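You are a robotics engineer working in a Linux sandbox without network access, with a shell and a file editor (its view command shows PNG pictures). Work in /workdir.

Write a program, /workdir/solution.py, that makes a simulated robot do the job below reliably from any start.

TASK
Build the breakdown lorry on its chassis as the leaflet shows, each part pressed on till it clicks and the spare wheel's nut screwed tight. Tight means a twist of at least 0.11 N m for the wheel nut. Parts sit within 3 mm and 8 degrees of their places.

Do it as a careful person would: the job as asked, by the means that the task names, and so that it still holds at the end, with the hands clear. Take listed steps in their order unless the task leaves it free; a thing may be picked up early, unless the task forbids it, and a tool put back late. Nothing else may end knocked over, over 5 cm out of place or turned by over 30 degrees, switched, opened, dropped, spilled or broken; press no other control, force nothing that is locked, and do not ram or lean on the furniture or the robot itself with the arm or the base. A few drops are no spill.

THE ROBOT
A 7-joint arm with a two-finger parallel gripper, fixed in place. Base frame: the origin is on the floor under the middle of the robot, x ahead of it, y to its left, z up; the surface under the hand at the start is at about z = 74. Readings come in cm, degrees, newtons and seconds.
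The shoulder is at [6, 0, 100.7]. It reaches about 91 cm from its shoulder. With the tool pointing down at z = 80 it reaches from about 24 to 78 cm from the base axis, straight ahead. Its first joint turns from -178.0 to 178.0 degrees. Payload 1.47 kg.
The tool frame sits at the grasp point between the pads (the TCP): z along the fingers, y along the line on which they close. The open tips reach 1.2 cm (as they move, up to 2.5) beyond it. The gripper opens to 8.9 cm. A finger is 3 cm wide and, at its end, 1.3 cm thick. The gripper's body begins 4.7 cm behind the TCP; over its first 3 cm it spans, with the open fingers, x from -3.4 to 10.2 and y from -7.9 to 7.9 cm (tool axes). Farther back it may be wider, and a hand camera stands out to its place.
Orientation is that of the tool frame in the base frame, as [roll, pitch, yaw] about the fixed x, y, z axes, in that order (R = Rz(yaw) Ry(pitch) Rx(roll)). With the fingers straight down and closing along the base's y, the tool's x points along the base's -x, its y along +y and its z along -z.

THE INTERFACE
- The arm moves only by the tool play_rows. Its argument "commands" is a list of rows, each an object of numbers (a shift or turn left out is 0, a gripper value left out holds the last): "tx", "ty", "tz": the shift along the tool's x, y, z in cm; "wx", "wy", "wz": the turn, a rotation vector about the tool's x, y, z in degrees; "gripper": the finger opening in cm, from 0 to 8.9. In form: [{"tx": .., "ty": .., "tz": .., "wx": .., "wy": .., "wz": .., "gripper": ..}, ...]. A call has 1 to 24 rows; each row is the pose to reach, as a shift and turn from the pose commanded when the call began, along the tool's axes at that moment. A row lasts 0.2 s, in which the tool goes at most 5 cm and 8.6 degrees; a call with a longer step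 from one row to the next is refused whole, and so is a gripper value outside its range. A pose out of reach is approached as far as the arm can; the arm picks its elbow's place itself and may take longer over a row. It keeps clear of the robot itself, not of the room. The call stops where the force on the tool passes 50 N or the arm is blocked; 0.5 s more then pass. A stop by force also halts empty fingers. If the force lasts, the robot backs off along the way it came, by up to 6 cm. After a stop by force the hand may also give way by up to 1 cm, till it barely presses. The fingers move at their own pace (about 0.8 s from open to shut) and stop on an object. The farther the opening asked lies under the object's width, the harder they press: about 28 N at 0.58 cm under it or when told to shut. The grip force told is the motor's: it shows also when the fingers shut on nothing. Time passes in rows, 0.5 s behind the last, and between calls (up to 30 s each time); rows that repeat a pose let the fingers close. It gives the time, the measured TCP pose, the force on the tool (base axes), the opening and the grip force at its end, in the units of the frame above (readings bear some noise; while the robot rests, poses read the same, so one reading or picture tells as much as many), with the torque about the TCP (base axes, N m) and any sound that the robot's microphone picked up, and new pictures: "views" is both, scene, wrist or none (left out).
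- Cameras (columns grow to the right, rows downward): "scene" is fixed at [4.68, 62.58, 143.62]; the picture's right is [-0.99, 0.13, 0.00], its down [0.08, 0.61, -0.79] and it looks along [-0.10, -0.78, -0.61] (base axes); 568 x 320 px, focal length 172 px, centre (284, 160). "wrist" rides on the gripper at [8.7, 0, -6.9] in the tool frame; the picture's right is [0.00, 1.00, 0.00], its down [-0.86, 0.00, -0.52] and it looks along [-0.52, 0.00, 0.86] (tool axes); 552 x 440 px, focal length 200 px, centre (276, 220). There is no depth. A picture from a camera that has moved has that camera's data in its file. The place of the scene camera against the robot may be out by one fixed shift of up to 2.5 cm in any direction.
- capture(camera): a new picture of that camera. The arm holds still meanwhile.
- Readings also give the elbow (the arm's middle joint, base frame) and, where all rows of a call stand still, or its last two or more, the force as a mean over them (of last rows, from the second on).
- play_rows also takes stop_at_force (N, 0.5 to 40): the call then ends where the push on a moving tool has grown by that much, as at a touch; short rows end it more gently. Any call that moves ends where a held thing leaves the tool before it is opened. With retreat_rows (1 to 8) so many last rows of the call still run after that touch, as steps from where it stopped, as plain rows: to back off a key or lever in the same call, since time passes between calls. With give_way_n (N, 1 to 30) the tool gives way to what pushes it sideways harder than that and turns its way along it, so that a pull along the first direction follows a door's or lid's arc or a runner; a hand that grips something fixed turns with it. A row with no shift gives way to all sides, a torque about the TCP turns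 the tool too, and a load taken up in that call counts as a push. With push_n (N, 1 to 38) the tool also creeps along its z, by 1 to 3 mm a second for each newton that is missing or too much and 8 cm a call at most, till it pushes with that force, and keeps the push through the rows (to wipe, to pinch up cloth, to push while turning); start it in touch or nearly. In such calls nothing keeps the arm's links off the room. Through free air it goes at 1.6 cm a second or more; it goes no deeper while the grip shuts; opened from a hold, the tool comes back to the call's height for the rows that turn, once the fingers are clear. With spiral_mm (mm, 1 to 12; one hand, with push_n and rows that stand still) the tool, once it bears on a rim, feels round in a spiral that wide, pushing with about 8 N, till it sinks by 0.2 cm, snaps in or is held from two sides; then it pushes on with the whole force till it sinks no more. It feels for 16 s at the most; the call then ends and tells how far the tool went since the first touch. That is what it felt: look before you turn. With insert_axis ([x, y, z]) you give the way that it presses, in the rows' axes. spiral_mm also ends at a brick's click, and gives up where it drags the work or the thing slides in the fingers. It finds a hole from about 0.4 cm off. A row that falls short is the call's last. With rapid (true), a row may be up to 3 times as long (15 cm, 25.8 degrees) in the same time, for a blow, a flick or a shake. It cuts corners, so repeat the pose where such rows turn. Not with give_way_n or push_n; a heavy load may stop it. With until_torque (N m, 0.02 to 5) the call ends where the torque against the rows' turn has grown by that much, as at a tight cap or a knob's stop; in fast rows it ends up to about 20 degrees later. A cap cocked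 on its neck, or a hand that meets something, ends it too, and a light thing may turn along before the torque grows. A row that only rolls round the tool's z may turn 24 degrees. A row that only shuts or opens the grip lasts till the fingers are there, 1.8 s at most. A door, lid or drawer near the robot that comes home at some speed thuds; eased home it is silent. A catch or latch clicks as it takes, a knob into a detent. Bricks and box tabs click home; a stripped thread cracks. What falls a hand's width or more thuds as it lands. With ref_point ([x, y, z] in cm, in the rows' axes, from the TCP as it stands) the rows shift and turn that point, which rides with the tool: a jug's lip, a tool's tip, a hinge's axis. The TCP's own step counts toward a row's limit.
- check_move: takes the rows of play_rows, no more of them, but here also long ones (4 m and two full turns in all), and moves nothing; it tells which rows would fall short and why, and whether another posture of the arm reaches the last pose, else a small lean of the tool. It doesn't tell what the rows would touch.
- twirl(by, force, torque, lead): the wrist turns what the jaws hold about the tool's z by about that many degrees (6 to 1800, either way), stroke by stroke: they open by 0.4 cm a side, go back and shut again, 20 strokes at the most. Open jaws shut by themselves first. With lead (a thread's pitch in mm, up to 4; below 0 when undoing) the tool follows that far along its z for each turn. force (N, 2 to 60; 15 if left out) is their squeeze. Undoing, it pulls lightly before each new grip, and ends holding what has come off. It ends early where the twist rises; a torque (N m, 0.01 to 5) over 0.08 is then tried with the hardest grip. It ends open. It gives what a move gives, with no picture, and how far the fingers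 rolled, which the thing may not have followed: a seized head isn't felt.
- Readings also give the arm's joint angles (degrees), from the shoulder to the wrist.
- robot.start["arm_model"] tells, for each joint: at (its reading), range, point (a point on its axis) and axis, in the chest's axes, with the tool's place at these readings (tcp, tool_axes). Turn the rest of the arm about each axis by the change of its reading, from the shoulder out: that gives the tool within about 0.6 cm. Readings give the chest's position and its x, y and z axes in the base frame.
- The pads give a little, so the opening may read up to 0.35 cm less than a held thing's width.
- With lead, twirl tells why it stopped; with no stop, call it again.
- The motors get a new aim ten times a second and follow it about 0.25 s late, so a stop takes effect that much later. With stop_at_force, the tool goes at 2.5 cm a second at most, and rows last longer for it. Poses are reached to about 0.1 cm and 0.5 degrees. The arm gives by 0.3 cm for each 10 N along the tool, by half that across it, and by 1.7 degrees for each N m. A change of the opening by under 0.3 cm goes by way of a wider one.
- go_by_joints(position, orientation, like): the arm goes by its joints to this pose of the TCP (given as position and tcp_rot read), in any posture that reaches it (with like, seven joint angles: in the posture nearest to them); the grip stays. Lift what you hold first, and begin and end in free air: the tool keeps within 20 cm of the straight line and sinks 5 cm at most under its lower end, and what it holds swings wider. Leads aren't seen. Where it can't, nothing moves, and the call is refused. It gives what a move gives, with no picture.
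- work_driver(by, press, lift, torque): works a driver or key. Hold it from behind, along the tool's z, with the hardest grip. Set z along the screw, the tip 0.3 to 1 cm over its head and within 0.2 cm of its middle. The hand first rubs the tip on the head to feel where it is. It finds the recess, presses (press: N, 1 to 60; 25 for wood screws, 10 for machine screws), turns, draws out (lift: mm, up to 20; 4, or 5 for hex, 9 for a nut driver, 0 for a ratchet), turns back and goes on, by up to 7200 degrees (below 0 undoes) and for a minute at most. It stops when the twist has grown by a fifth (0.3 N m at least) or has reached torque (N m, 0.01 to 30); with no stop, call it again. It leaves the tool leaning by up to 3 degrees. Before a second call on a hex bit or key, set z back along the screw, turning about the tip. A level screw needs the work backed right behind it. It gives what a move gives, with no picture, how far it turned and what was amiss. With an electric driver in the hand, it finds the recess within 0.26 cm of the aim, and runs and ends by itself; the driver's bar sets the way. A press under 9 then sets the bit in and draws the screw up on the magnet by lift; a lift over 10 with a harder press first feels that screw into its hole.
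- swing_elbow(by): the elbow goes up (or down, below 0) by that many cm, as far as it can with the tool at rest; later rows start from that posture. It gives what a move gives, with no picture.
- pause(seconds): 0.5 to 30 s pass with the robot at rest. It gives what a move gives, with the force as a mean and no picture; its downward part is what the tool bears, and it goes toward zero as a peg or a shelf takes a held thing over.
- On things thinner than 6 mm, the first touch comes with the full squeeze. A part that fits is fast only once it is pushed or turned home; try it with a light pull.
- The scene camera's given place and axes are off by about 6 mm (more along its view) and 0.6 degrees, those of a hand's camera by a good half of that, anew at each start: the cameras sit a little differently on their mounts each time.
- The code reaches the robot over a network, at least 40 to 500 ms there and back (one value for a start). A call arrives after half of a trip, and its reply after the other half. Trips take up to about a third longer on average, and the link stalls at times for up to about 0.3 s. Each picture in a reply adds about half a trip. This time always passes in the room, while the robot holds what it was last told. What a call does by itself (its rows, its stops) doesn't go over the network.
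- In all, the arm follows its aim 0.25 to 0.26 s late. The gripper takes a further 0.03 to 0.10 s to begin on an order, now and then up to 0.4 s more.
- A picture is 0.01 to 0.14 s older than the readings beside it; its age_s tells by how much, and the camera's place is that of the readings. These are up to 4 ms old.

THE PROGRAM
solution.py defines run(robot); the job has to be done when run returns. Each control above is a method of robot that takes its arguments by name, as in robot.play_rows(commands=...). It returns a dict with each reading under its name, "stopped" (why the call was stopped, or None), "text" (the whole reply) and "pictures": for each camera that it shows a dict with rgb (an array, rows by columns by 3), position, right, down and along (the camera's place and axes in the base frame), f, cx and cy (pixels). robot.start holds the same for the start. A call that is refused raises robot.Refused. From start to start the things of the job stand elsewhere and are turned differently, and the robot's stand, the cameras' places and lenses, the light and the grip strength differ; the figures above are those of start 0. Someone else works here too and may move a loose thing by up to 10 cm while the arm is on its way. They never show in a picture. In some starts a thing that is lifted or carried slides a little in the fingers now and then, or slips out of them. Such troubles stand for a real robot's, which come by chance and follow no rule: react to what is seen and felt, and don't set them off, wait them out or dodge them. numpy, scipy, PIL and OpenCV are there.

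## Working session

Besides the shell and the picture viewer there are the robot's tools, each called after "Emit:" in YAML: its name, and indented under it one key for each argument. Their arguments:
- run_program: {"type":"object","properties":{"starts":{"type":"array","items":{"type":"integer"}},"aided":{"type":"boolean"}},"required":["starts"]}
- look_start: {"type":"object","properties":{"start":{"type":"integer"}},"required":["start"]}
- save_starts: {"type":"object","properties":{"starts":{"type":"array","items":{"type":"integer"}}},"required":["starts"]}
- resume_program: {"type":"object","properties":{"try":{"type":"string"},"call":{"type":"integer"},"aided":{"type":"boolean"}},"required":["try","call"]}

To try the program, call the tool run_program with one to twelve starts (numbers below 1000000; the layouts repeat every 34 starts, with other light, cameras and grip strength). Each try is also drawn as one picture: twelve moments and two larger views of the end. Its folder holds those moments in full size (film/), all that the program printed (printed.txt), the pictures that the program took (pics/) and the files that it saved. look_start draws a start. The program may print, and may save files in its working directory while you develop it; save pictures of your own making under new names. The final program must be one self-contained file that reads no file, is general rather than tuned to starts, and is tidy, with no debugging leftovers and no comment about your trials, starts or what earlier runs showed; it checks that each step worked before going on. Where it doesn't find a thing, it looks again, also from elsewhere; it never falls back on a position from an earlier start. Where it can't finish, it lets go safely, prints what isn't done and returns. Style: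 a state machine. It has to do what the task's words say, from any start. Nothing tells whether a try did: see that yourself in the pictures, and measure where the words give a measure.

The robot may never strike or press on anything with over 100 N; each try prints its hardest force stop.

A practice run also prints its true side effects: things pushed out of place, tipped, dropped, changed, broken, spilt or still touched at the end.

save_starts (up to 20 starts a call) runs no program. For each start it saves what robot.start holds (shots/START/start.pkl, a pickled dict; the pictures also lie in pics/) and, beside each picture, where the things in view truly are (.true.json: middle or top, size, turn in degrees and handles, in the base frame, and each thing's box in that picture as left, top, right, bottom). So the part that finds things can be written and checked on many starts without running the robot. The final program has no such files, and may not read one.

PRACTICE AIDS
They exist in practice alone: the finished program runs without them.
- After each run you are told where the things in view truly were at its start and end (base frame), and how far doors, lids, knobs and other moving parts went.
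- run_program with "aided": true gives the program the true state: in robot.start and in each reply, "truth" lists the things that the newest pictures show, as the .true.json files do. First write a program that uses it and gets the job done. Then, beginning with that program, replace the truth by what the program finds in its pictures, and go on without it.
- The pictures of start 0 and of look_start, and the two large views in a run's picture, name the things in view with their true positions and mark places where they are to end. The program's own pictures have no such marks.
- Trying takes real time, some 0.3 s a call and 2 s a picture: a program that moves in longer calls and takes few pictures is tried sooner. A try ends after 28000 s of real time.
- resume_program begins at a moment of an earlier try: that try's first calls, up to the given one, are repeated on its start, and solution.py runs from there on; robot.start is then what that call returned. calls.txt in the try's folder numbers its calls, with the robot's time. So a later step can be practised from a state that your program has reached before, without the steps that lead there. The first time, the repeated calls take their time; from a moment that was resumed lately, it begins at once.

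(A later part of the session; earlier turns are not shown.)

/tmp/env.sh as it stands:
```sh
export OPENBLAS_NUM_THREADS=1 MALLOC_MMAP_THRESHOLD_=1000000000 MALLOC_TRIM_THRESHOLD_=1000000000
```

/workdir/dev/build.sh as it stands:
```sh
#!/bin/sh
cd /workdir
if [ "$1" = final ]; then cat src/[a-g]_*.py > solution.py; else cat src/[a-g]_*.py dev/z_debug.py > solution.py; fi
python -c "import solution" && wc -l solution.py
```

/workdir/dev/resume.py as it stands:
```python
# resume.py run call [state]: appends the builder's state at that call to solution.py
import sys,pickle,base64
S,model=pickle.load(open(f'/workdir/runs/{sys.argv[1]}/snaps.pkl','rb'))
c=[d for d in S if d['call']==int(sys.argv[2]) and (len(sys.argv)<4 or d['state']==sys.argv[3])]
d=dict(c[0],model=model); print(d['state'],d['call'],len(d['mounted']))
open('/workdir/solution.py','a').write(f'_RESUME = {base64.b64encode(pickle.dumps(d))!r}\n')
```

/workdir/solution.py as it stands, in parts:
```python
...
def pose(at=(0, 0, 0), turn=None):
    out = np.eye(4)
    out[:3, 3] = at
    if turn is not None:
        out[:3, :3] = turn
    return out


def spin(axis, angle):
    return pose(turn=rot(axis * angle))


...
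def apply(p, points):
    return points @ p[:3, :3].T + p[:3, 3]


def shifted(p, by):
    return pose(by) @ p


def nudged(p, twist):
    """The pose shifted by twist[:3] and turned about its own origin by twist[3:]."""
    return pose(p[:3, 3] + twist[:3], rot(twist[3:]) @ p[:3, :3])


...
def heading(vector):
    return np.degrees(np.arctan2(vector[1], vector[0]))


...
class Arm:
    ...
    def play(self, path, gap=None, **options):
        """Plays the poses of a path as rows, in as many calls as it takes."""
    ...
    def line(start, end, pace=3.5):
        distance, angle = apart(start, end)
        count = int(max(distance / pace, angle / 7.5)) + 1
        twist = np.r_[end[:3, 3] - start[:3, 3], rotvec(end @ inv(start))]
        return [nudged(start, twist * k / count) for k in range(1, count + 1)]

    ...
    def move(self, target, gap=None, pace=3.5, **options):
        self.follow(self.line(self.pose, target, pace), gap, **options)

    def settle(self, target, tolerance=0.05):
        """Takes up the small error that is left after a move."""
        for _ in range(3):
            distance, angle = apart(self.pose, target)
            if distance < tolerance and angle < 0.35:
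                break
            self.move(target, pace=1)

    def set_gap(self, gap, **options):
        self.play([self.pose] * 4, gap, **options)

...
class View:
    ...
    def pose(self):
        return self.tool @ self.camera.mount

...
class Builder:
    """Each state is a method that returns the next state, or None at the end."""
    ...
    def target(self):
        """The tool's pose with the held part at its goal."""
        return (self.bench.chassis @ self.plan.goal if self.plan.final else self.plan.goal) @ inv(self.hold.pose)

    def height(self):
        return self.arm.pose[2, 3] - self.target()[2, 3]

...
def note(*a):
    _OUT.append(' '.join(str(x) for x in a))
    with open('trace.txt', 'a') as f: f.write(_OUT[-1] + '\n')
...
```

```bash
cd /workdir; cat runs/024_start26/trace.txt | cut -c1-300
```

```text
     ! 80  None pop [0.5, 0.8, -0.4] [58.0, -6.98, 86.47] 
pulled pop [ 0.5  0.8 -0.4] Counter({'snap': 1, 'pop': 1})
lowered None [-0.5 -0.1 -0.5] Counter({'snap': 1, 'pop': 1})
[83 244s] release>choose est-true [-0.07 -0.1  -0.14] -0.3 tilt 0 shown 0.68
[83 244s] choose>inspect ==== dashboard try 0
[86 254s] inspect>press_again  track 0.63 kept 3/3
     ! 89 press_again stopped in row 17: the force on the tool changed snap [-0.6, 1.0, 1.5] [58.11, -6.88, 85.63] 
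[90 267s] press_again>choose 
[90 267s] choose><lambda> ==== seat try 2
```

```bash
cd /workdir; . /tmp/env.sh; sh dev/build.sh; df -h /workdir | tail -1; du -sh runs
```

```text
2244 solution.py
/dev/vda        252G  4.2G   78G   6% /
2.6G	runs
```

Emit:
run_program:
  starts: [34,46,48,53,56,59,43,62,40]
  aided: true

```text
start 34: the program ran to its end; ended at 1240 s after 365 calls; force stops 0; side effects: none; picture: runs/025_start34/film.png
truly, at the start (base frame, cm): spare wheel middle [47.9, -8.3, 75.0], turned 97.0 degrees; drive motor middle [60.0, 31.8, 75.8], turned -87.0 degrees; lorry bonnet middle [49.4, 16.1, 76.3], turned -110.0 degrees; front bumper middle [40.8, 28.4, 74.8], turned -170.0 degrees; dashboard middle [51.1, 6.6, 75.9], turned -113.0 degrees; lorry seat middle [52.8, 44.5, 76.0], turned -98.0 degrees; lorry seat middle [38.6, -5.5, 76.0], turned 1.0 degrees; lorry cab middle [63.6, 17.8, 78.1], turned -88.0 degrees; battery pack middle [40.5, 8.5, 75.3], turned 19.0 degrees; exhaust stack middle [48.0, -29.5, 78.3], turned -89.0 degrees; exhaust stack middle [48.0, -35.5, 78.3], turned -90.0 degrees; crane post middle [64.4, -56.3, 76.3], turned 176.0 degrees; crane jib middle [37.1, -35.9, 77.9], turned 113.0 degrees; light bar middle [38.2, -43.8, 74.9], turned -157.0 degrees; wheel nut middle [37.7, -10.6, 74.7], turned 63.0 degrees; cab parts tray middle [57.0, 24.0, 74.6], turned -90.0 degrees
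truly, at the end (base frame, cm): spare wheel middle [61.9, -14.1, 81.6], turned 99.0 degrees; lorry bonnet middle [62.0, 3.0, 82.5], turned -90.0 degrees; front bumper middle [62.0, 7.7, 81.4], turned -90.0 degrees; lorry cab middle [61.9, -3.7, 84.3], turned -90.0 degrees; battery pack middle [61.9, -8.3, 81.9], turned 90.0 degrees; exhaust stack middle [58.9, -8.0, 84.5], turned -88.0 degrees; exhaust stack middle [64.9, -8.0, 84.5], turned -90.0 degrees; crane post middle [61.9, -20.3, 82.9], turned 90.0 degrees; crane jib middle [61.9, -21.7, 88.5], turned -90.0 degrees; light bar middle [61.9, -2.9, 88.4], turned -90.0 degrees; wheel nut middle [61.9, -14.1, 83.4], turned 71.0 degrees; lorry chassis middle [61.9, -7.0, 78.9], turned -90.0 degrees; lorry leaflet middle [92.8, -3.4, 87.3], turned -90.0 degrees; crane parts tray middle [57.0, -38.0, 74.6], turned -90.0 degrees; cab parts tray middle [57.0, 24.0, 74.6], turned -90.0 degrees
The battery pack has slid between the pads.
The drive motor has slid between the pads.
The crane post has slid between the pads.
The lorry is built.
mounted 15 pics 129 real 1378s waiting 763s

start 46: the program ran to its end; ended at 1376 s after 418 calls; force stops 0; side effects: none; picture: runs/025_start46/film.png
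truly, at the start (base frame, cm): spare wheel middle [40.7, -23.6, 75.0], turned 159.0 degrees; drive motor middle [50.6, 26.9, 75.8], turned 105.0 degrees; lorry bonnet middle [66.3, 40.5, 76.3], turned -90.0 degrees; front bumper middle [35.5, 42.7, 74.8], turned -69.0 degrees; dashboard middle [31.1, 26.8, 75.9], turned -172.0 degrees; lorry seat middle [46.3, 10.2, 76.0], turned 98.0 degrees; lorry seat middle [49.8, -4.8, 76.0], turned -130.0 degrees; lorry cab middle [63.6, 27.8, 78.1], turned -88.0 degrees; battery pack middle [37.7, 9.5, 75.3], turned -84.0 degrees; exhaust stack middle [48.0, -19.5, 78.3], turned -89.0 degrees; exhaust stack middle [48.0, -25.5, 78.3], turned -90.0 degrees; crane post middle [35.9, -31.2, 76.3], turned -98.0 degrees; crane jib middle [62.9, -45.6, 77.9], turned 77.0 degrees; light bar middle [45.5, -12.4, 74.8], turned -72.0 degrees; wheel nut middle [46.1, -44.3, 74.7], turned 97.0 degrees; crane parts tray middle [57.0, -28.0, 74.6], turned -90.0 degrees
truly, at the end (base frame, cm): spare wheel middle [62.0, -4.1, 81.6], turned -101.0 degrees; lorry bonnet middle [62.0, 13.0, 82.5], turned -90.0 degrees; front bumper middle [62.0, 17.7, 81.4], turned -90.0 degrees; lorry cab middle [62.0, 6.3, 84.3], turned -90.0 degrees; battery pack middle [62.0, 1.7, 81.9], turned -90.0 degrees; exhaust stack middle [65.0, 2.0, 84.5], turned -90.0 degrees; exhaust stack middle [59.0, 2.0, 84.5], turned -91.0 degrees; crane post middle [62.0, -10.3, 82.9], turned -90.0 degrees; crane jib middle [62.0, -11.7, 88.5], turned -90.0 degrees; light bar middle [62.0, 7.1, 88.4], turned 90.0 degrees; wheel nut middle [62.0, -4.1, 83.4], turned 99.0 degrees; lorry chassis middle [62.0, 3.0, 78.9], turned -90.0 degrees; lorry leaflet middle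 [93.3, 6.7, 87.3], turned -88.0 degrees; crane parts tray middle [57.0, -28.0, 74.6], turned -90.0 degrees; cab parts tray middle [57.0, 34.0, 74.6], turned -90.0 degrees
Held up in carry: stopped in row 5: the force on the tool changed by as much as was asked; the commanded pose now lies on the row's line, as far along as the tool got.
The lorry is built.
mounted 15 pics 146 real 1486s waiting 853s

start 48: the program ran to its end; ended at 1406 s after 435 calls; force stops 0; side effects: none; picture: runs/025_start48/film.png
truly, at the start (base frame, cm): spare wheel middle [35.9, -31.0, 75.0], turned -138.0 degrees; drive motor middle [55.0, 41.8, 75.8], turned -87.0 degrees; lorry bonnet middle [61.3, 40.5, 76.3], turned -90.0 degrees; front bumper middle [35.0, 17.1, 74.8], turned -7.0 degrees; dashboard middle [34.0, 42.0, 75.9], turned 52.0 degrees; lorry seat middle [43.0, 16.0, 76.0], turned 117.0 degrees; lorry seat middle [28.6, 27.7, 76.0], turned 146.0 degrees; lorry cab middle [43.6, 5.4, 77.7], turned 149.0 degrees; battery pack middle [38.7, -6.9, 75.3], turned 64.0 degrees; exhaust stack middle [43.0, -19.5, 78.3], turned -89.0 degrees; exhaust stack middle [43.0, -25.5, 78.3], turned -90.0 degrees; crane post middle [32.6, -22.7, 76.3], turned 38.0 degrees; crane jib middle [63.3, -37.9, 78.3], turned -2.0 degrees; light bar middle [32.6, -11.8, 74.9], turned 44.0 degrees; wheel nut middle [61.2, -46.7, 74.7], turned -37.0 degrees; crane parts tray middle [52.0, -28.0, 74.6], turned -90.0 degrees
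truly, at the end (base frame, cm): spare wheel middle [56.9, -4.1, 81.6], turned -65.0 degrees; lorry bonnet middle [57.0, 13.0, 82.5], turned -90.0 degrees; front bumper middle [57.0, 17.7, 81.4], turned -90.0 degrees; lorry seat middle [55.5, 4.9, 82.6], turned -89.0 degrees; lorry cab middle [56.9, 6.3, 84.3], turned -90.0 degrees; battery pack middle [56.9, 1.7, 81.9], turned 90.0 degrees; exhaust stack middle [59.9, 2.0, 84.5], turned -91.0 degrees; exhaust stack middle [53.9, 2.0, 84.5], turned -89.0 degrees; crane post middle [56.9, -10.3, 82.9], turned 90.0 degrees; crane jib middle [56.9, -11.7, 88.5], turned -90.0 degrees; light bar middle [56.9, 7.1, 88.4], turned 90.0 degrees; wheel nut middle [56.9, -4.1, 83.4], turned -53.0 degrees; lorry chassis middle [56.9, 3.0, 78.9], turned -90.0 degrees; lorry leaflet middle [88.8, 9.6, 87.3], turned -90.0 degrees; crane parts tray middle [52.0, -28.0, 74.6], turned -90.0 degrees; cab parts tray middle [52.0, 34.0, 74.6], turned -90.0 degrees
The lorry is built.
mounted 15 pics 159 real 1590s waiting 872s

start 53: the program ran to its end; ended at 1280 s after 406 calls; force stops 0; side effects: none; picture: runs/025_start53/film.png
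truly, at the start (base frame, cm): spare wheel middle [49.5, -3.4, 75.0], turned -1.0 degrees; drive motor middle [60.0, 46.8, 75.8], turned -87.0 degrees; lorry bonnet middle [66.3, 45.5, 76.3], turned -90.0 degrees; front bumper middle [38.2, 25.3, 74.8], turned -121.0 degrees; dashboard middle [41.8, 42.9, 74.8], turned 175.0 degrees; lorry seat middle [62.2, 60.3, 76.0], turned -93.0 degrees; lorry seat middle [51.1, 34.4, 76.4], turned 88.0 degrees; lorry cab middle [63.6, 32.8, 78.1], turned -88.0 degrees; battery pack middle [38.3, 39.9, 75.3], turned 2.0 degrees; exhaust stack middle [48.0, -14.5, 78.3], turned -89.0 degrees; exhaust stack middle [48.0, -20.5, 78.3], turned -90.0 degrees; crane post middle [42.0, -2.7, 76.3], turned 100.0 degrees; crane jib middle [34.9, -29.6, 77.9], turned 163.0 degrees; light bar middle [66.0, -16.2, 75.3], turned 0.0 degrees; wheel nut middle [41.2, -24.3, 74.7], turned 87.0 degrees; cab parts tray middle [57.0, 39.0, 74.6], turned -90.0 degrees
truly, at the end (base frame, cm): spare wheel middle [61.9, 0.8, 81.6], turned -70.0 degrees; lorry bonnet middle [62.0, 18.0, 82.5], turned -90.0 degrees; front bumper middle [62.0, 22.7, 81.4], turned -90.0 degrees; lorry cab middle [61.9, 11.3, 84.3], turned -90.0 degrees; battery pack middle [61.9, 6.7, 81.9], turned 90.0 degrees; exhaust stack middle [58.9, 7.0, 84.5], turned -90.0 degrees; exhaust stack middle [64.9, 7.0, 84.5], turned -90.0 degrees; crane post middle [61.9, -5.3, 82.9], turned 90.0 degrees; crane jib middle [61.9, -6.7, 88.5], turned -90.0 degrees; light bar middle [61.9, 12.1, 88.4], turned 90.0 degrees; wheel nut middle [61.9, 0.9, 83.4], turned 66.0 degrees; lorry chassis middle [61.9, 8.0, 78.9], turned -90.0 degrees; lorry leaflet middle [93.7, 11.5,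 87.3], turned -87.0 degrees; crane parts tray middle [57.0, -23.0, 74.6], turned -90.0 degrees; cab parts tray middle [57.0, 39.0, 74.6], turned -90.0 degrees
The exhaust stack has left the fingers.
The lorry is built.
mounted 15 pics 143 real 1459s waiting 807s

start 56: the program ran to its end; ended at 1150 s after 353 calls; force stops 0; side effects: none; picture: runs/025_start56/film.png
truly, at the start (base frame, cm): spare wheel middle [51.8, -17.0, 75.4], turned -87.0 degrees; drive motor middle [33.3, 43.9, 75.4], turned -99.0 degrees; lorry bonnet middle [61.3, 45.5, 76.3], turned -90.0 degrees; front bumper middle [40.2, 54.6, 74.8], turned 91.0 degrees; dashboard middle [31.1, 23.8, 75.9], turned -89.0 degrees; lorry seat middle [33.2, 30.8, 76.0], turned -117.0 degrees; lorry seat middle [39.9, -1.9, 76.0], turned 114.0 degrees; lorry cab middle [40.6, 8.2, 77.7], turned 77.0 degrees; battery pack middle [36.0, 16.8, 75.3], turned 10.0 degrees; exhaust stack middle [43.0, -14.5, 78.3], turned -89.0 degrees; exhaust stack middle [43.0, -20.5, 78.3], turned -90.0 degrees; crane post middle [34.2, -26.4, 76.3], turned -12.0 degrees; crane jib middle [57.8, -38.5, 77.9], turned 154.0 degrees; light bar middle [70.2, -31.7, 74.9], turned -27.0 degrees; wheel nut middle [32.6, -13.5, 74.7], turned -46.0 degrees; lorry chassis middle [57.0, 8.0, 78.9], turned -90.0 degrees
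truly, at the end (base frame, cm): spare wheel middle [56.9, 0.9, 81.6], turned -80.0 degrees; lorry bonnet middle [57.0, 18.0, 82.5], turned -90.0 degrees; front bumper middle [57.0, 22.7, 81.4], turned -90.0 degrees; lorry cab middle [56.9, 11.3, 84.3], turned -90.0 degrees; battery pack middle [56.9, 6.7, 81.9], turned -90.0 degrees; exhaust stack middle [59.9, 7.0, 84.5], turned -100.0 degrees; exhaust stack middle [53.9, 7.0, 84.5], turned -89.0 degrees; crane post middle [56.9, -5.3, 82.9], turned -90.0 degrees; crane jib middle [56.9, -6.7, 88.5], turned -90.0 degrees; light bar middle [56.9, 12.1, 88.4], turned -90.0 degrees; wheel nut middle [56.9, 0.9, 83.4], turned -43.0 degrees; lorry chassis middle [56.9, 8.0, 78.9], turned -90.0 degrees; lorry leaflet middle [89.3, 16.0, 87.3], turned -90.0 degrees; crane parts tray middle [52.0, -23.0, 74.6], turned -90.0 degrees; cab parts tray middle [52.0, 39.0, 74.6], turned -90.0 degrees
Held up in carry: stopped in row 14: the force on the tool changed by as much as was asked; the commanded pose now lies on the row's line, as far along as the tool got.
The crane post has slid between the pads.
The lorry is built.
mounted 15 pics 123 real 1295s waiting 708s

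start 59: the program ran to its end; ended at 1194 s after 367 calls; force stops 0; side effects: none; picture: runs/025_start59/film.png
truly, at the start (base frame, cm): spare wheel middle [40.8, -14.4, 75.0], turned -158.0 degrees; drive motor middle [42.1, 36.5, 75.8], turned -164.0 degrees; lorry bonnet middle [61.3, 35.5, 76.3], turned -90.0 degrees; front bumper middle [33.5, 32.9, 74.8], turned 144.0 degrees; dashboard middle [33.4, 19.4, 75.9], turned 140.0 degrees; lorry seat middle [42.7, 22.7, 76.4], turned -84.0 degrees; lorry seat middle [45.5, 2.2, 76.0], turned -128.0 degrees; lorry cab middle [58.6, 22.8, 78.1], turned -88.0 degrees; battery pack middle [46.2, 12.8, 75.3], turned 79.0 degrees; exhaust stack middle [43.0, -24.5, 78.3], turned -89.0 degrees; exhaust stack middle [43.0, -30.5, 78.3], turned -90.0 degrees; crane post middle [35.4, -36.7, 76.3], turned -138.0 degrees; crane jib middle [60.3, -38.9, 78.3], turned -88.0 degrees; light bar middle [61.0, -26.2, 75.3], turned 0.0 degrees; wheel nut middle [64.4, -49.3, 74.7], turned 33.0 degrees; lorry chassis middle [57.0, -2.0, 78.9], turned -90.0 degrees
truly, at the end (base frame, cm): spare wheel middle [56.9, -9.1, 81.6], turned 144.0 degrees; lorry bonnet middle [57.0, 8.0, 82.5], turned -90.0 degrees; front bumper middle [57.0, 12.7, 81.4], turned -90.0 degrees; lorry cab middle [57.0, 1.3, 84.3], turned -90.0 degrees; battery pack middle [57.0, -3.3, 81.9], turned 90.0 degrees; exhaust stack middle [60.0, -3.0, 84.5], turned -90.0 degrees; exhaust stack middle [54.0, -3.0, 84.5], turned -90.0 degrees; crane post middle [56.9, -15.3, 82.9], turned -90.0 degrees; crane jib middle [56.9, -16.7, 88.5], turned -90.0 degrees; light bar middle [57.0, 2.1, 88.4], turned 90.0 degrees; wheel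 nut middle [57.0, -9.1, 83.4], turned 84.0 degrees; lorry chassis middle [57.0, -2.0, 78.9], turned -90.0 degrees; lorry leaflet middle [88.2, -0.3, 87.3], turned -91.0 degrees; crane parts tray middle [52.0, -33.0, 74.6], turned -90.0 degrees; cab parts tray middle [52.0, 29.0, 74.6], turned -90.0 degrees
The seat has slid between the pads.
The crane post has slid between the pads.
The lorry is built.
mounted 15 pics 129 real 1379s waiting 744s

start 43: the program ran to its end; ended at 1306 s after 398 calls; force stops 0; side effects: none; picture: runs/025_start43/film.png
truly, at the start (base frame, cm): spare wheel middle [56.5, 7.2, 75.0], turned 26.0 degrees; drive motor middle [19.9, 72.0, 75.8], turned -42.0 degrees; lorry bonnet middle [25.3, 75.5, 76.3], turned -45.0 degrees; front bumper middle [32.1, 36.9, 74.8], turned -19.0 degrees; dashboard middle [10.6, 64.8, 76.3], turned 87.0 degrees; lorry seat middle [24.2, 51.2, 76.4], turned -1.0 degrees; lorry seat middle [30.5, 45.0, 76.0], turned 92.0 degrees; lorry cab middle [32.4, 64.6, 78.1], turned -43.0 degrees; battery pack middle [11.1, 52.5, 75.3], turned 74.0 degrees; exhaust stack middle [54.8, 20.2, 78.3], turned -44.0 degrees; exhaust stack middle [59.0, 15.9, 78.3], turned -45.0 degrees; crane post middle [51.6, 27.9, 76.3], turned 53.0 degrees; crane jib middle [72.1, 1.6, 77.9], turned -26.0 degrees; light bar middle [87.0, 24.7, 74.9], turned 61.0 degrees; wheel nut middle [82.7, 9.8, 74.7], turned 74.0 degrees
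truly, at the end (base frame, cm): spare wheel middle [53.7, 40.9, 81.6], turned 95.0 degrees; lorry bonnet middle [41.7, 53.0, 82.5], turned -45.0 degrees; front bumper middle [38.3, 56.4, 81.4], turned -45.0 degrees; lorry cab middle [46.4, 48.3, 84.3], turned -45.0 degrees; battery pack middle [49.7, 45.0, 81.9], turned 135.0 degrees; exhaust stack middle [47.3, 43.1, 84.5], turned -53.0 degrees; exhaust stack middle [51.6, 47.3, 84.5], turned -43.0 degrees; crane post middle [58.1, 36.5, 82.9], turned 134.0 degrees; crane jib middle [59.1, 35.6, 88.5], turned -45.0 degrees; light bar middle [45.9, 48.8, 88.4], turned 135.0 degrees; wheel nut middle [53.8, 40.9, 83.4], turned -168.0 degrees; lorry chassis middle [48.7, 45.9, 78.9], turned -45.0 degrees; lorry leaflet middle [72.4, 66.6, 87.3], turned -46.0 degrees; crane parts tray middle [67.2, 20.5, 74.6], turned -45.0 degrees; cab parts tray middle [23.3, 64.4, 74.6], turned -45.0 degrees
The bumper has slid between the pads.
The wheel nut has slid between the pads.
The lorry is built.
mounted 15 pics 140 real 1497s waiting 831s

start 62: the program ran to its end; ended at 1374 s after 375 calls; force stops 0; side effects: none; picture: runs/025_start62/film.png
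truly, at the start (base frame, cm): spare wheel middle [40.9, -27.3, 75.0], turned -93.0 degrees; drive motor middle [48.8, 10.0, 75.8], turned -147.0 degrees; lorry bonnet middle [66.3, 25.5, 76.3], turned -90.0 degrees; front bumper middle [46.9, 26.0, 75.2], turned 175.0 degrees; dashboard middle [40.0, -0.6, 75.9], turned -45.0 degrees; lorry seat middle [52.4, 1.7, 76.0], turned -107.0 degrees; lorry seat middle [38.8, 17.7, 76.0], turned 108.0 degrees; lorry cab middle [45.5, -13.8, 77.7], turned -33.0 degrees; battery pack middle [49.0, 15.9, 75.7], turned 98.0 degrees; exhaust stack middle [48.0, -34.5, 78.3], turned -89.0 degrees; exhaust stack middle [48.0, -40.5, 78.3], turned -90.0 degrees; crane post middle [72.2, -53.6, 76.3], turned 74.0 degrees; crane jib middle [37.0, -51.0, 77.9], turned -24.0 degrees; light bar middle [61.3, -52.6, 75.3], turned 80.0 degrees; wheel nut middle [38.5, -33.7, 74.7], turned -19.0 degrees; lorry chassis middle [62.0, -12.0, 78.9], turned -90.0 degrees
truly, at the end (base frame, cm): spare wheel middle [61.9, -19.1, 81.6], turned 123.0 degrees; lorry bonnet middle [62.0, -2.0, 82.5], turned -90.0 degrees; front bumper middle [62.0, 2.7, 81.4], turned -90.0 degrees; lorry cab middle [62.0, -8.7, 84.3], turned -90.0 degrees; battery pack middle [61.9, -13.3, 81.9], turned 90.0 degrees; exhaust stack middle [58.9, -13.0, 84.5], turned -91.0 degrees; exhaust stack middle [64.9, -13.0, 84.5], turned -91.0 degrees; crane post middle [61.9, -25.3, 82.9], turned 90.0 degrees; crane jib middle [61.9, -26.7, 88.5], turned -90.0 degrees; light bar middle [62.0, -7.9, 88.4], turned 89.0 degrees; wheel nut middle [61.9, -19.1, 83.4], turned 5.0 degrees; lorry chassis middle [61.9, -12.0, 78.9], turned -90.0 degrees; lorry leaflet middle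 [93.2, -8.3, 87.3], turned -88.0 degrees; crane parts tray middle [57.0, -43.0, 74.6], turned -90.0 degrees; cab parts tray middle [57.0, 19.0, 74.6], turned -90.0 degrees
The lorry is built.
mounted 15 pics 130 real 1453s waiting 816s

start 40: the program ran to its end; ended at 1089 s after 332 calls; force stops 0; side effects: none; picture: runs/025_start40/film.png
truly, at the start (base frame, cm): spare wheel middle [51.8, -32.0, 75.4], turned -87.0 degrees; drive motor middle [34.5, 25.8, 75.4], turned 21.0 degrees; lorry bonnet middle [61.3, 30.5, 76.3], turned -90.0 degrees; front bumper middle [42.3, 29.2, 75.2], turned 2.0 degrees; dashboard middle [46.7, 29.4, 76.3], turned -3.0 degrees; lorry seat middle [34.0, 14.6, 76.0], turned -143.0 degrees; lorry seat middle [44.8, 17.2, 76.4], turned 51.0 degrees; lorry cab middle [41.1, 4.0, 77.7], turned -98.0 degrees; battery pack middle [43.2, -9.8, 75.3], turned -92.0 degrees; exhaust stack middle [43.0, -29.5, 78.3], turned -89.0 degrees; exhaust stack middle [43.0, -35.5, 78.3], turned -90.0 degrees; crane post middle [30.1, -49.9, 76.3], turned -134.0 degrees; crane jib middle [40.7, -54.4, 77.9], turned 31.0 degrees; light bar middle [35.0, -39.9, 74.9], turned 178.0 degrees; wheel nut middle [31.9, -26.8, 74.7], turned -70.0 degrees; crane parts tray middle [52.0, -38.0, 74.6], turned -90.0 degrees
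truly, at the end (base frame, cm): spare wheel middle [56.9, -14.1, 81.6], turned -83.0 degrees; lorry bonnet middle [56.9, 3.0, 82.5], turned -90.0 degrees; front bumper middle [56.9, 7.7, 81.4], turned -90.0 degrees; lorry cab middle [56.9, -3.7, 84.3], turned -90.0 degrees; battery pack middle [56.9, -8.3, 81.9], turned -90.0 degrees; exhaust stack middle [59.9, -8.0, 84.5], turned -90.0 degrees; exhaust stack middle [53.9, -8.0, 84.5], turned -90.0 degrees; crane post middle [56.9, -20.3, 82.9], turned -91.0 degrees; crane jib middle [56.9, -21.6, 88.5], turned -90.0 degrees; light bar middle [56.9, -2.9, 88.4], turned -90.0 degrees; wheel nut middle [56.9, -14.1, 83.4], turned -60.0 degrees; lorry chassis middle [56.9, -7.0, 78.9], turned -90.0 degrees; lorry leaflet middle [88.5, -7.5, 87.3], turned -92.0 degrees; crane parts tray middle [52.0, -38.0, 74.6], turned -90.0 degrees; cab parts tray middle [52.0, 24.0, 74.6], turned -90.0 degrees
The lorry is built.
mounted 15 pics 123 real 1270s waiting 676s
```

```bash
cd /workdir; . /tmp/env.sh; python dev/summ.py 025 all 2>&1 | grep -v -E "HIDDEN|press>feel|set_down|SLID \[0. 0. 0.\]" | cut -c1-240; for s in 56 43; do echo == $s; grep -A14 "exhaust stack try" runs/025_start$s/trace.txt | grep -v choose\>loc | cut -c1-170; done
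```

```text
34
  battery pack: [30 135s] align>press chassis [0. 0.01 0.03] est-true [ 0.03 0.03 -0.07] 0.1 tilt 0 hand 0.82 n728 SLID [0. 0.3 0. ] track 0.74 
  drive motor: [52 195s] align>press chassis [ 0. -0.06 -0.07] est-true [ 0. -0.02 -0.09] 0.2 tilt 0 hand 1.08 n728 SLID [-0. 0.3 0. ] track 0.74 
  seat:  ! 123 release stopped in row 4: the force on the tool changed None [0.0, 0.1, 1.0] [63.72, -5.64, 85.71] 
  crane post: [334 1147s] align>press chassis [-0.01 -0.01 0.03] est-true [0.04 0.03 0.04] 0.0 tilt 0 hand 0.97 n858 SLID [-0.05 0.24 -1. ] track 0.67 
40
43
  bumper: [153 470s] align>press chassis [ 0.03 -0.03 0.12] est-true [-0.01 0.01 -0.17] -0.2 tilt 0 hand 0.73 n650 SLID [-0. 0.36 0. ] track 0.66 
46
  wheel nut: [240 726s] grip>choose gap 3.6 force 0.0 
  wheel nut: [243 735s] locate>choose -wheel nut +wheel nut[ 40.02 -41.16 74.76]up1.0s0.68 
  exhaust stack:  ! 343 carry stopped in row 5: the force on the tool changed None [-0.3, -0.4, 0.0] [58.98, 1.44, 93.17] 
  exhaust stack: [343 1160s] carry RAISED Blocked("stopped in row 5: the force on the tool changed by as much as was asked; the commanded pose now lies on the row's line, as far along as 
48
  wheel nut: [248 741s] grip>choose gap 4.41 force 0.0 
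  wheel nut: [251 749s] locate>choose -wheel nut +wheel nut[ 66.81 -51.92 74.76]up1.0s0.78 
  wheel nut: [258 779s] approach>choose above 0.25 
  wheel nut: [278 838s] choose>search ==== wheel nut try 5 
  wheel nut: [295 883s] search>choose +wheel nut[ 54.49 -28.04 75.16]up1.0s0.56 
53
  exhaust stack:  ! 333 square_up stopped in row 11: the held thing left the tool; thud [-0.3, 0.0, -0.8] [51.04, 6.25, 91.28] LEFT 
  exhaust stack: [333 1078s] square_up RAISED Dropped() [ 12.8 0.7 -5. 125.5 0.3 53.6 97.7] [51.04 6.25 91.28] spare 24.1 
  exhaust stack: [334 1080s] dropped>look_round 
  exhaust stack: [339 1094s] look_round>choose +exhaust stack[50.81 -3.72 77.91]up1.0s0.66 
56
  bonnet:  ! 181 carry stopped in row 14: the force on the tool changed None [0.1, 0.1, 0.8] [56.96, 17.0, 88.28] 
  bonnet: [181 556s] carry RAISED Blocked("stopped in row 14: the force on the tool changed by as much as was asked; the commanded pose now lies on the row's line, as far along as 
  crane post: [320 1059s] align>press chassis [-0.04 0.02 -0.06] est-true [0.05 0.04 0.07] 0.1 tilt 0 hand 0.75 n679 SLID [0. 0.36 0. ] track 0.75 
59
  seat: [92 299s] align>press chassis [-0.04 0.02 -0.01] est-true [ 0.04 0.05 -0.09] 0.2 tilt 1 hand 0.68 n730 SLID [0.06 0.36 2. ] track 0.71 
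  crane post: [337 1110s] align>press chassis [-0.05 -0.02 -0.07] est-true [-0.01 -0.01 -0.13] -0.1 tilt 0 hand 0.97 n853 SLID [0.05 0.48 1. ] track 0.66 
62
  cab: [122 417s] locate>choose -cab +cab[42.68 -9.18 77.69]up1.0s0.61 
cal 9 [0.65 0.68] ['0.65 40 ', '0.65 56 ', '0.66 59 ', '0.67 53 ', '0.68 46 ']
score 152 [0.62 0.74] ['0.56 40 spare wheel', '0.56 48 exhaust stack', '0.58 34 spare wheel', '0.58 46 exhaust stack', '0.59 43 spare wheel']
lead 152 [ 68.3 214. ] ['32 62 crane post', '34 62 dashboard', '45 62 crane post', '47 62 bumper', '48 43 wheel nut']
above 152 [0.54 0.7 ] ['0.25 48 wheel nut', '0.42 48 wheel nut', '0.48 34 crane post', '0.48 53 drive motor', '0.49 46 exhaust stack']
hand 166 [0.69 0.84] ['0.41 48 wheel nut', '0.52 53 exhaust stack', '0.55 62 seat', '0.56 48 crane jib', '0.58 53 seat']
track 144 [0.63 0.68] ['0.52 53 bonnet', '0.59 48 exhaust stack', '0.59 59 bumper', '0.6 40 exhaust stack', '0.6 48 bumper']
shown 135 [0.53 0.67] ['0.43 48 battery pack', '0.45 56 battery pack', '0.47 34 battery pack', '0.48 43 battery pack', '0.49 53 spare wheel']
== 56
[261 909s] locate>prepare  views 2 score 0.62 up 1.00 est-true [-0.04 -0.04  0.  ] -0.2 tilt 0 lead 685
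[261 909s] prepare>approach final True w 1.4 q 1.13 skew 0 lean 0 tip [-0.   -0.8   3.25]
[268 925s] approach>grip  above 0.54
[269 926s] grip>lift gap 1.37 force 27.9
[271 930s] lift>square_up HIDDEN 2
[272 934s] square_up>carry est-true [ 0.06  0.01 -0.02] 1.6 tilt 1 hand 0.92 n697 roll 0.7
[274 940s] align>press chassis [-0.01 -0.01 -0.02] est-true [0.02 0.05 0.01] 1.1 tilt 0 hand 0.73 n697 SLID [0. 0. 0.] track 0.66
     ! 279 press stopped in row 13: the force on the tool changed None [-0.9, 1.8, 0.8] [59.92, 6.21, 86.64] 
     ! 280 press stopped in row 10: the force on the tool changed None [-0.8, 2.9, -0.8] [59.95, 6.14, 86.46] 
[280 953s] press>feel off [ 0.04 -0.03  0.12] F [-0.8  2.9 -0.8]
     ! 281 feel stopped in row 2: it sank and bears again, or is snap [0.2, 1.8, -0.8] [59.93, 6.19, 86.3] 
[281 956s] feel>release off [ 0.02  0.02 -0.04] F [-2.18  2.24  6.36]
[283 961s] release>choose est-true [ 0.02 -0.03 -0.01] 10.1 tilt 0 shown 0.65
[286 973s] locate>prepare  views 2 score 0.61 up 1.00 est-true [-0.   -0.03  0.  ] 1.0 tilt 0 lead 725
[286 973s] prepare>approach final True w 1.4 q 1.13 skew 0 lean 0 tip [-0.   -0.8   3.25]
[293 988s] approach>grip  above 0.52
[294 990s] grip>lift gap 1.38 force 27.8
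[296 995s] square_up>carry est-true [-0.01 -0.03 -0.02] -0.4 tilt 1 hand 0.89 n619 roll -0.7
[298 1002s] align>press chassis [-0.02  0.04  0.09] est-true [ 0.    0.03 -0.01] -1.0 tilt 0 hand 0.69 n619 SLID [0. 0. 0.] track 0.60
     ! 304 press stopped in row 8: the force on the tool changed  snap [-0.2, 0.3, 0.9] [53.94, 6.17, 86.35] 
[304 1014s] press>release off [ 0.02 -0.02  0.01] F [-0.2  0.3  0.9]
[306 1019s] release>choose est-true [ 0.   -0.01 -0.01] -0.8 tilt 0 shown 0.68
[309 1033s] locate>prepare  views 2 score 0.79 up 1.00 est-true [-0.07 -0.01 -0.  ] -0.0 tilt 0 lead 81
[309 1033s] prepare>approach final True w 2.4 q 1.96 skew 0 lean 0 tip [0.   0.   2.05]
[316 1050s] approach>grip  above 0.78
[317 1052s] grip>lift gap 2.43 force 27.6
== 43
[311 1070s] locate>prepare  views 2 score 0.62 up 1.00 est-true [0.03 0.03 0.  ] 1.4 tilt 0 lead 680
[311 1070s] prepare>approach final True w 1.4 q 1.14 skew 0 lean 0 tip [-0.   -0.8   3.25]
[318 1087s] approach>grip  above 0.56
[319 1088s] grip>lift gap 1.41 force 20.7
[321 1094s] square_up>carry est-true [-0.01 -0.07  0.01] -2.5 tilt 1 hand 0.92 n694 roll -3.7
[323 1101s] align>press chassis [-0.   -0.03 -0.2 ] est-true [-0.02 -0.02 -0.02] -2.9 tilt 0 hand 0.85 n694 SLID [0. 0. 0.] track 0.64
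     ! 328 press None snap [2.6, 1.6, 2.3] [52.18, 46.82, 86.31] 
[328 1111s] press>release off [ 0.03  0.04 -0.  ] F [2.6 1.6 2.3]
[330 1116s] release>choose est-true [-0.05  0.01 -0.04] -2.2 tilt 0 shown 0.67
[333 1128s] locate>prepare  views 2 score 0.66 up 1.00 est-true [ 0.   -0.06 -0.  ] 0.7 tilt 0 lead 667
[333 1128s] prepare>approach final True w 1.4 q 1.14 skew 0 lean 0 tip [-0.   -0.8   3.25]
[340 1144s] approach>grip  above 0.56
[341 1146s] grip>lift gap 1.4 force 20.9
[343 1151s] square_up>carry est-true [ 0.02 -0.01  0.03] -0.3 tilt 0 hand 0.93 n704 roll -1.1
[345 1158s] align>press chassis [0.   0.04 0.16] est-true [-0.06  0.01  0.07] -0.2 tilt 0 hand 0.80 n704 SLID [0. 0. 0.] track 0.65
     ! 351 press None snap [-5.0, -5.0, 17.5] [47.89, 42.57, 86.37] 
[351 1170s] press>release off [0.01 0.   0.06] F [-5.  -5.  17.5]
[353 1176s] release>choose est-true [ 0.    0.02 -0.03] 7.9 tilt 0 shown 0.63
[356 1190s] locate>prepare  views 2 score 0.80 up 1.00 est-true [0.03 0.01 0.  ] -0.2 tilt 0 lead 73
[356 1190s] prepare>approach final True w 2.4 q 1.95 skew 0 lean 0 tip [0.   0.   2.05]
[363 1208s] approach>grip  above 0.77
[364 1210s] grip>lift gap 2.39 force 20.2
```

```bash
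cd /workdir; . /tmp/env.sh; cat > /tmp/x1.py <<'E'
def _tr(b):
    t = min([t for t in b.arm.reply.get('truth', []) if t['name'] == 'exhaust stack'], key=lambda t: np.linalg.norm(t['centre'] - b.arm.pose[:3, 3]))
    return t
def _exp(b):
    arm = b.arm
    def show(tag):
        t = _tr(b); note(tag, 'h %.2f' % b.height(), 'F', arm.force, 'T', arm.reply['ft_torque'], t['centre'], t['foot_top_z'][0], 'yaw', t['yaw'], 'tilt', t['tilt'], 'toolyaw %.1f' % heading(arm.pose[:, 0]), arm.reply.get('heard'), arm.gap)
    arm.set_gap(0, views='wrist'); show('start')
    base = b.target()
    for off in ((0, 0), (0.1, 0), (-0.1, 0), (0, 0.1), (0, -0.1)):
        tgt = shifted(base, np.array([*off, 0]))
        start = shifted(tgt, Z * 1.0)
        arm.move(start, pace=0.6); arm.settle(start, 0.03); arm.play([arm.pose], views='wrist'); show(f'--- {off}')
        arm.sounds['snap'] = 0
        for h in (0.5, 0.35, 0.2, 0.1, 0.0, -0.1, -0.2):
            arm.play(arm.line(arm.pose, shifted(tgt, Z * h), 0.11) + [shifted(tgt, Z * h)] * 2, views='wrist'); show(f'  {h}')
            if arm.sounds['snap']: break
        if off == (0, 0):
            p = arm.pose
            arm.play(arm.line(p, p @ spin(Z, 0), 0.1) + [nudged(p, np.zeros(6))], views='wrist')
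            c = apply(p @ b.hold.pose, np.zeros(3))
            for a in (3, 6, 0):
                q = pose(c) @ spin(Z, a) @ pose(-c) @ p
                arm.play([q] * 3, views='wrist'); show(f'  twist {a}')
        arm.play(arm.line(arm.pose, shifted(arm.pose, 1.0 * Z), 0.1), views='wrist'); show('  pulled')
    return None
Builder.press = _exp
E
sh dev/build.sh; python dev/resume.py 025_start56 274 press; cat /tmp/x1.py >> solution.py
```

```text
2244 solution.py
press 274 11
```

Emit:
resume_program:
  try: "025_start56"
  call: 274
  aided: true

```text
start 56: the program ran to its end; ended at 969 s after 94 calls; force stops 0; side effects: bt stack2 is still touched; picture: runs/026_start56/film.png
truly, at the start (base frame, cm): spare wheel middle [51.8, -17.0, 75.4], turned -87.0 degrees; drive motor middle [33.3, 43.9, 75.4], turned -99.0 degrees; lorry bonnet middle [61.3, 45.5, 76.3], turned -90.0 degrees; front bumper middle [40.2, 54.6, 74.8], turned 91.0 degrees; dashboard middle [31.1, 23.8, 75.9], turned -89.0 degrees; lorry seat middle [33.2, 30.8, 76.0], turned -117.0 degrees; lorry seat middle [39.9, -1.9, 76.0], turned 114.0 degrees; lorry cab middle [40.6, 8.2, 77.7], turned 77.0 degrees; battery pack middle [36.0, 16.8, 75.3], turned 10.0 degrees; exhaust stack middle [43.0, -14.5, 78.3], turned -89.0 degrees; exhaust stack middle [43.0, -20.5, 78.3], turned -90.0 degrees; crane post middle [34.2, -26.4, 76.3], turned -12.0 degrees; crane jib middle [57.8, -38.5, 77.9], turned 154.0 degrees; light bar middle [70.2, -31.7, 74.9], turned -27.0 degrees; wheel nut middle [32.6, -13.5, 74.7], turned -46.0 degrees; lorry chassis middle [57.0, 8.0, 78.9], turned -90.0 degrees
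truly, at the end (base frame, cm): spare wheel middle [51.9, -17.0, 75.4], turned -87.0 degrees; lorry bonnet middle [57.0, 18.0, 82.5], turned -90.0 degrees; front bumper middle [40.2, 54.6, 74.8], turned 91.0 degrees; lorry cab middle [57.0, 11.3, 84.3], turned -90.0 degrees; battery pack middle [57.0, 6.7, 81.9], turned -90.0 degrees; exhaust stack middle [43.1, -14.5, 78.3], turned -89.0 degrees; exhaust stack middle [60.1, 6.7, 85.3], turned -95.0 degrees; crane post middle [34.2, -26.4, 76.3], turned -12.0 degrees; crane jib middle [57.8, -38.5, 77.9], turned 154.0 degrees; light bar middle [70.2, -31.7, 74.9], turned -27.0 degrees; wheel nut middle [32.6, -13.5, 74.7], turned -46.0 degrees; lorry chassis middle [57.0, 8.0, 78.9], turned -90.0 degrees; lorry leaflet middle [89.7, 15.9, 87.3], turned -89.0 degrees; crane parts tray middle [52.0, -23.0, 74.6], turned -90.0 degrees; cab parts tray middle [52.0, 39.0, 74.6], turned -90.0 degrees
Held up in _exp: the arm fell short.
The exhaust stack has left the fingers.
mounted 11 pics 10 real 172s waiting 162s
```

```bash
cd /workdir; cat runs/026_start56/trace.txt | grep -v '^     !' | cut -c1-200
```

```text
start h 10.11 F [-0.07 -0.22  0.29] T [0.02, -0.01, -0.02] [43.0, -20.5, 78.3] 74.4 yaw -90.0 tilt 0 toolyaw 126.2 None 0.0
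[280 805s] recover>carry 
[282 812s] align RAISED Dropped() [  4.7  18.2   2.  106.   -0.8  55.9  97.6] [60.05  6.21 89.38] spare 16.2
[283 813s] dropped>look_round 
[288 827s] look_round>choose +exhaust stack[ 43.22 -14.59  78.31]up1.0s0.64
[288 827s] choose>locate ==== exhaust stack try 3
[291 841s] locate>prepare  views 2 score 0.61 up 1.00 est-true [ 0.03 -0.01  0.  ] -0.2 tilt 0 lead 379
[291 841s] prepare>approach final True w 1.4 q 1.13 skew 0 lean 0 tip [-0.   -0.8   3.25]
[298 857s] approach>grip  above 0.53
[299 859s] grip>lift gap 1.41 force 27.7
[301 864s] square_up>carry est-true [ 0.02  0.01 -0.08] 4.0 tilt 1 hand 0.84 n659 roll 4.6
[303 870s] align>_exp chassis [ 0.1  -0.01  0.14] est-true [-0.02 -0.03 -0.04] 4.1 tilt 1 hand 0.80 n659 SLID [0. 0. 0.] track 0.51
start h 2.76 F [-0.07 -0.09 -0.38] T [-0.04, 0.01, -0.01] [60.0, 7.0, 87.3] 83.4 yaw -94.0 tilt 1 toolyaw -94.5 None 1.41
--- (0, 0) h 0.94 F [-0.04 -0.03 -0.19] T [-0.05, -0.04, 0.0] [60.0, 6.9, 85.5] 81.6 yaw -94.0 tilt 0 toolyaw -94.5 None 1.41
  0.5 h 0.36 F [ 0.06  0.1  -0.21] T [0.04, 0.0, -0.03] [60.0, 7.0, 84.9] 81.0 yaw -94.0 tilt 0 toolyaw -94.5 None 1.41
  0.35 h 0.41 F [-0.3   0.39  0.23] T [-0.02, 0.02, -0.03] [60.1, 7.0, 85.0] 81.0 yaw -94.0 tilt 1 toolyaw -94.5 None 1.41
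  0.2 h 0.26 F [-0.69 -0.51  1.53] T [-0.03, 0.03, 0.02] [60.0, 7.0, 84.8] 80.9 yaw -94.0 tilt 1 toolyaw -94.0 None 1.41
  0.1 h 0.06 F [ 0.39 -0.63 -0.07] T [-0.04, -0.01, 0.03] [60.0, 7.0, 84.6] 80.7 yaw -94.0 tilt 0 toolyaw -94.5 None 1.41
  0.0 h 0.04 F [-0.36 -0.64  1.54] T [0.01, -0.02, 0.04] [60.0, 7.0, 84.6] 80.7 yaw -94.0 tilt 0 toolyaw -94.5 None 1.41
  -0.1 h -0.08 F [-0.22  0.    2.32] T [-0.03, 0.01, -0.16] [60.0, 7.0, 84.5] 80.6 yaw -94.0 tilt 0 toolyaw -94.2 snap 1.41
  twist 3 h -0.08 F [-1.6  -1.46  3.02] T [0.0, 0.03, -0.15] [60.0, 7.0, 84.5] 80.6 yaw -94.0 tilt 0 toolyaw -91.6 None 1.41
  twist 6 h -0.06 F [-0.79  0.09  4.08] T [0.02, 0.03, -0.09] [60.0, 7.0, 84.5] 80.6 yaw -94.0 tilt 0 toolyaw -88.0 None 1.41
  twist 0 h -0.06 F [0.18 0.17 2.43] T [0.04, 0.03, 0.21] [60.0, 7.0, 84.5] 80.6 yaw -94.0 tilt 0 toolyaw -93.3 None 1.41
  pulled h 0.79 F [-0.2  0.1  1. ] T [-0.01, -0.02, 0.02] [60.0, 6.9, 85.3] 81.4 yaw -94.0 tilt 0 toolyaw -93.8 pop 1.41
--- (0.1, 0) h 1.09 F [-0.18  0.08 -0.05] T [0.04, -0.01, 0.01] [60.2, 6.9, 85.6] 81.7 yaw -95.0 tilt 0 toolyaw -94.7 None 1.41
  0.5 h 0.41 F [-0.71 -0.16  1.13] T [0.01, 0.06, 0.01] [60.1, 7.0, 85.0] 81.1 yaw -95.0 tilt 0 toolyaw -94.2 None 1.41
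  0.35 h 0.41 F [ 0.16  0.09 -0.14] T [0.0, 0.01, 0.01] [60.1, 7.0, 85.0] 81.1 yaw -95.0 tilt 0 toolyaw -94.2 None 1.41
  0.2 h 0.33 F [-0.93  0.51  0.73] T [0.04, 0.01, 0.04] [60.1, 6.9, 84.9] 81.0 yaw -95.0 tilt 0 toolyaw -94.2 None 1.41
  0.1 h 0.13 F [-3.24  0.48  3.29] T [0.0, 0.13, 0.04] [60.0, 7.0, 84.7] 80.8 yaw -95.0 tilt 0 toolyaw -94.6 None 1.41
  0.0 h 0.03 F [-4.3   0.83  2.9 ] T [0.06, 0.25, 0.05] [60.0, 7.0, 84.6] 80.7 yaw -95.0 tilt 0 toolyaw -94.4 None 1.41
  -0.1 h -0.07 F [-6.88  0.06  5.35] T [0.04, 0.33, 0.02] [60.0, 7.0, 84.5] 80.6 yaw -95.0 tilt 0 toolyaw -94.3 snap 1.41
  pulled h 0.77 F [-0.2 -0.3  0.5] T [0.01, -0.01, -0.02] [60.3, 6.8, 85.3] 81.4 yaw -95.0 tilt 1 toolyaw -94.4 pop 1.41
--- (-0.1, 0) h 1.01 F [ 0.14 -0.09 -0.13] T [-0.02, 0.03, 0.0] [59.9, 7.1, 85.6] 81.7 yaw -95.0 tilt 0 toolyaw -94.1 None 1.41
  0.5 h 0.43 F [0.18 0.61 0.31] T [0.01, -0.03, -0.01] [59.9, 7.0, 85.0] 81.1 yaw -95.0 tilt 0 toolyaw -94.6 None 1.41
  0.35 h 0.39 F [0.85 0.18 1.01] T [0.03, -0.06, -0.01] [59.9, 7.0, 84.9] 81.0 yaw -95.0 tilt 0 toolyaw -94.1 None 1.41
  0.2 h 0.26 F [ 1.02 -0.45  1.06] T [-0.02, -0.05, -0.02] [60.0, 6.9, 84.9] 81.0 yaw -95.0 tilt 0 toolyaw -94.6 None 1.41
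  0.1 h 0.09 F [2.13 0.51 1.35] T [0.03, -0.14, 0.02] [60.0, 7.0, 84.7] 80.8 yaw -95.0 tilt 0 toolyaw -94.1 None 1.41
  0.0 h 0.04 F [3.64 1.15 1.04] T [0.06, -0.18, -0.02] [60.0, 7.0, 84.6] 80.7 yaw -95.0 tilt 0 toolyaw -94.6 None 1.41
  -0.1 h 0.04 F [3.01 1.04 2.52] T [0.1, -0.16, -0.04] [60.0, 7.0, 84.6] 80.7 yaw -95.0 tilt 0 toolyaw -94.1 None 1.41
  -0.2 h -0.06 F [6.26 1.66 3.93] T [0.07, -0.16, 0.06] [60.0, 7.0, 84.5] 80.6 yaw -95.0 tilt 0 toolyaw -94.4 snap 1.41
  pulled h 0.54 F [0.1 0.1 0. ] T [-0.01, -0.01, -0.02] [59.7, 6.9, 85.1] 81.2 yaw -95.0 tilt 0 toolyaw -94.6 pop 1.41
--- (0, 0.1) h 1.01 F [ 0.3   0.27 -0.44] T [-0.01, 0.01, -0.02] [60.0, 7.1, 85.6] 81.7 yaw -95.0 tilt 0 toolyaw -94.2 None 1.41
  0.5 h 0.55 F [ 0.43  0.04 -0.11] T [-0.02, -0.03, -0.02] [60.1, 7.0, 85.1] 81.2 yaw -95.0 tilt 1 toolyaw -94.7 None 1.41
  0.35 h 0.42 F [ 0.12 -1.51  2.  ] T [-0.12, -0.03, 0.03] [60.0, 7.1, 85.0] 81.1 yaw -95.0 tilt 0 toolyaw -94.2 None 1.41
  0.2 h 0.24 F [-1.01 -2.18  4.71] T [-0.07, 0.1, -0.01] [60.0, 7.0, 84.8] 80.9 yaw -95.0 tilt 0 toolyaw -94.2 None 1.41
  0.1 h 0.03 F [-1.59 -2.57  2.92] T [-0.11, 0.11, 0.07] [60.0, 6.9, 84.6] 80.7 yaw -95.0 tilt 0 toolyaw -94.7 None 1.41
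  0.0 h -0.06 F [-1.45 -4.78  1.77] T [-0.14, 0.1, -0.02] [60.0, 6.9, 84.5] 80.6 yaw -95.0 tilt 0 toolyaw -94.4 snap 1.41
  pulled h 0.98 F [ 0.3 -0.2 -0.2] T [-0.04, -0.02, 0.0] [60.1, 7.3, 85.6] 81.6 yaw -95.0 tilt 1 toolyaw -94.1 pop 1.41
--- (0, -0.1) h 1.02 F [ 0.29  0.14 -0.34] T [0.0, -0.02, 0.02] [60.0, 6.9, 85.6] 81.7 yaw -95.0 tilt 0 toolyaw -94.2 None 1.41
  0.5 h 0.44 F [-0.18  0.44  0.1 ] T [0.01, -0.02, 0.02] [60.0, 6.8, 85.0] 81.1 yaw -95.0 tilt 0 toolyaw -94.6 None 1.41
  0.35 h 0.38 F [-0.88  0.46  1.5 ] T [0.02, 0.03, -0.02] [60.0, 6.9, 84.9] 81.0 yaw -95.0 tilt 0 toolyaw -94.1 None 1.41
  0.2 h 0.34 F [-2.82  0.21  3.22] T [0.05, 0.17, 0.03] [60.1, 6.9, 84.9] 81.0 yaw -95.0 tilt 0 toolyaw -94.5 None 1.41
  0.1 h 0.17 F [-1.09  1.32  3.02] T [0.13, -0.03, -0.01] [60.0, 6.9, 84.7] 80.8 yaw -95.0 tilt 0 toolyaw -94.5 None 1.41
  0.0 h 0.04 F [-2.52  2.34  3.04] T [0.17, 0.13, 0.05] [60.0, 6.9, 84.6] 80.7 yaw -95.0 tilt 0 toolyaw -93.9 None 1.41
  -0.1 h -0.06 F [-3.33  3.38  4.64] T [0.12, 0.15, 0.1] [60.0, 6.9, 84.5] 80.6 yaw -95.0 tilt 0 toolyaw -94.1 snap 1.41
  pulled h 0.73 F [ 0.4  0.8 -0.9] T [0.03, 0.0, 0.03] [60.1, 6.7, 85.3] 81.4 yaw -95.0 tilt 0 toolyaw -94.4 pop 1.41
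```

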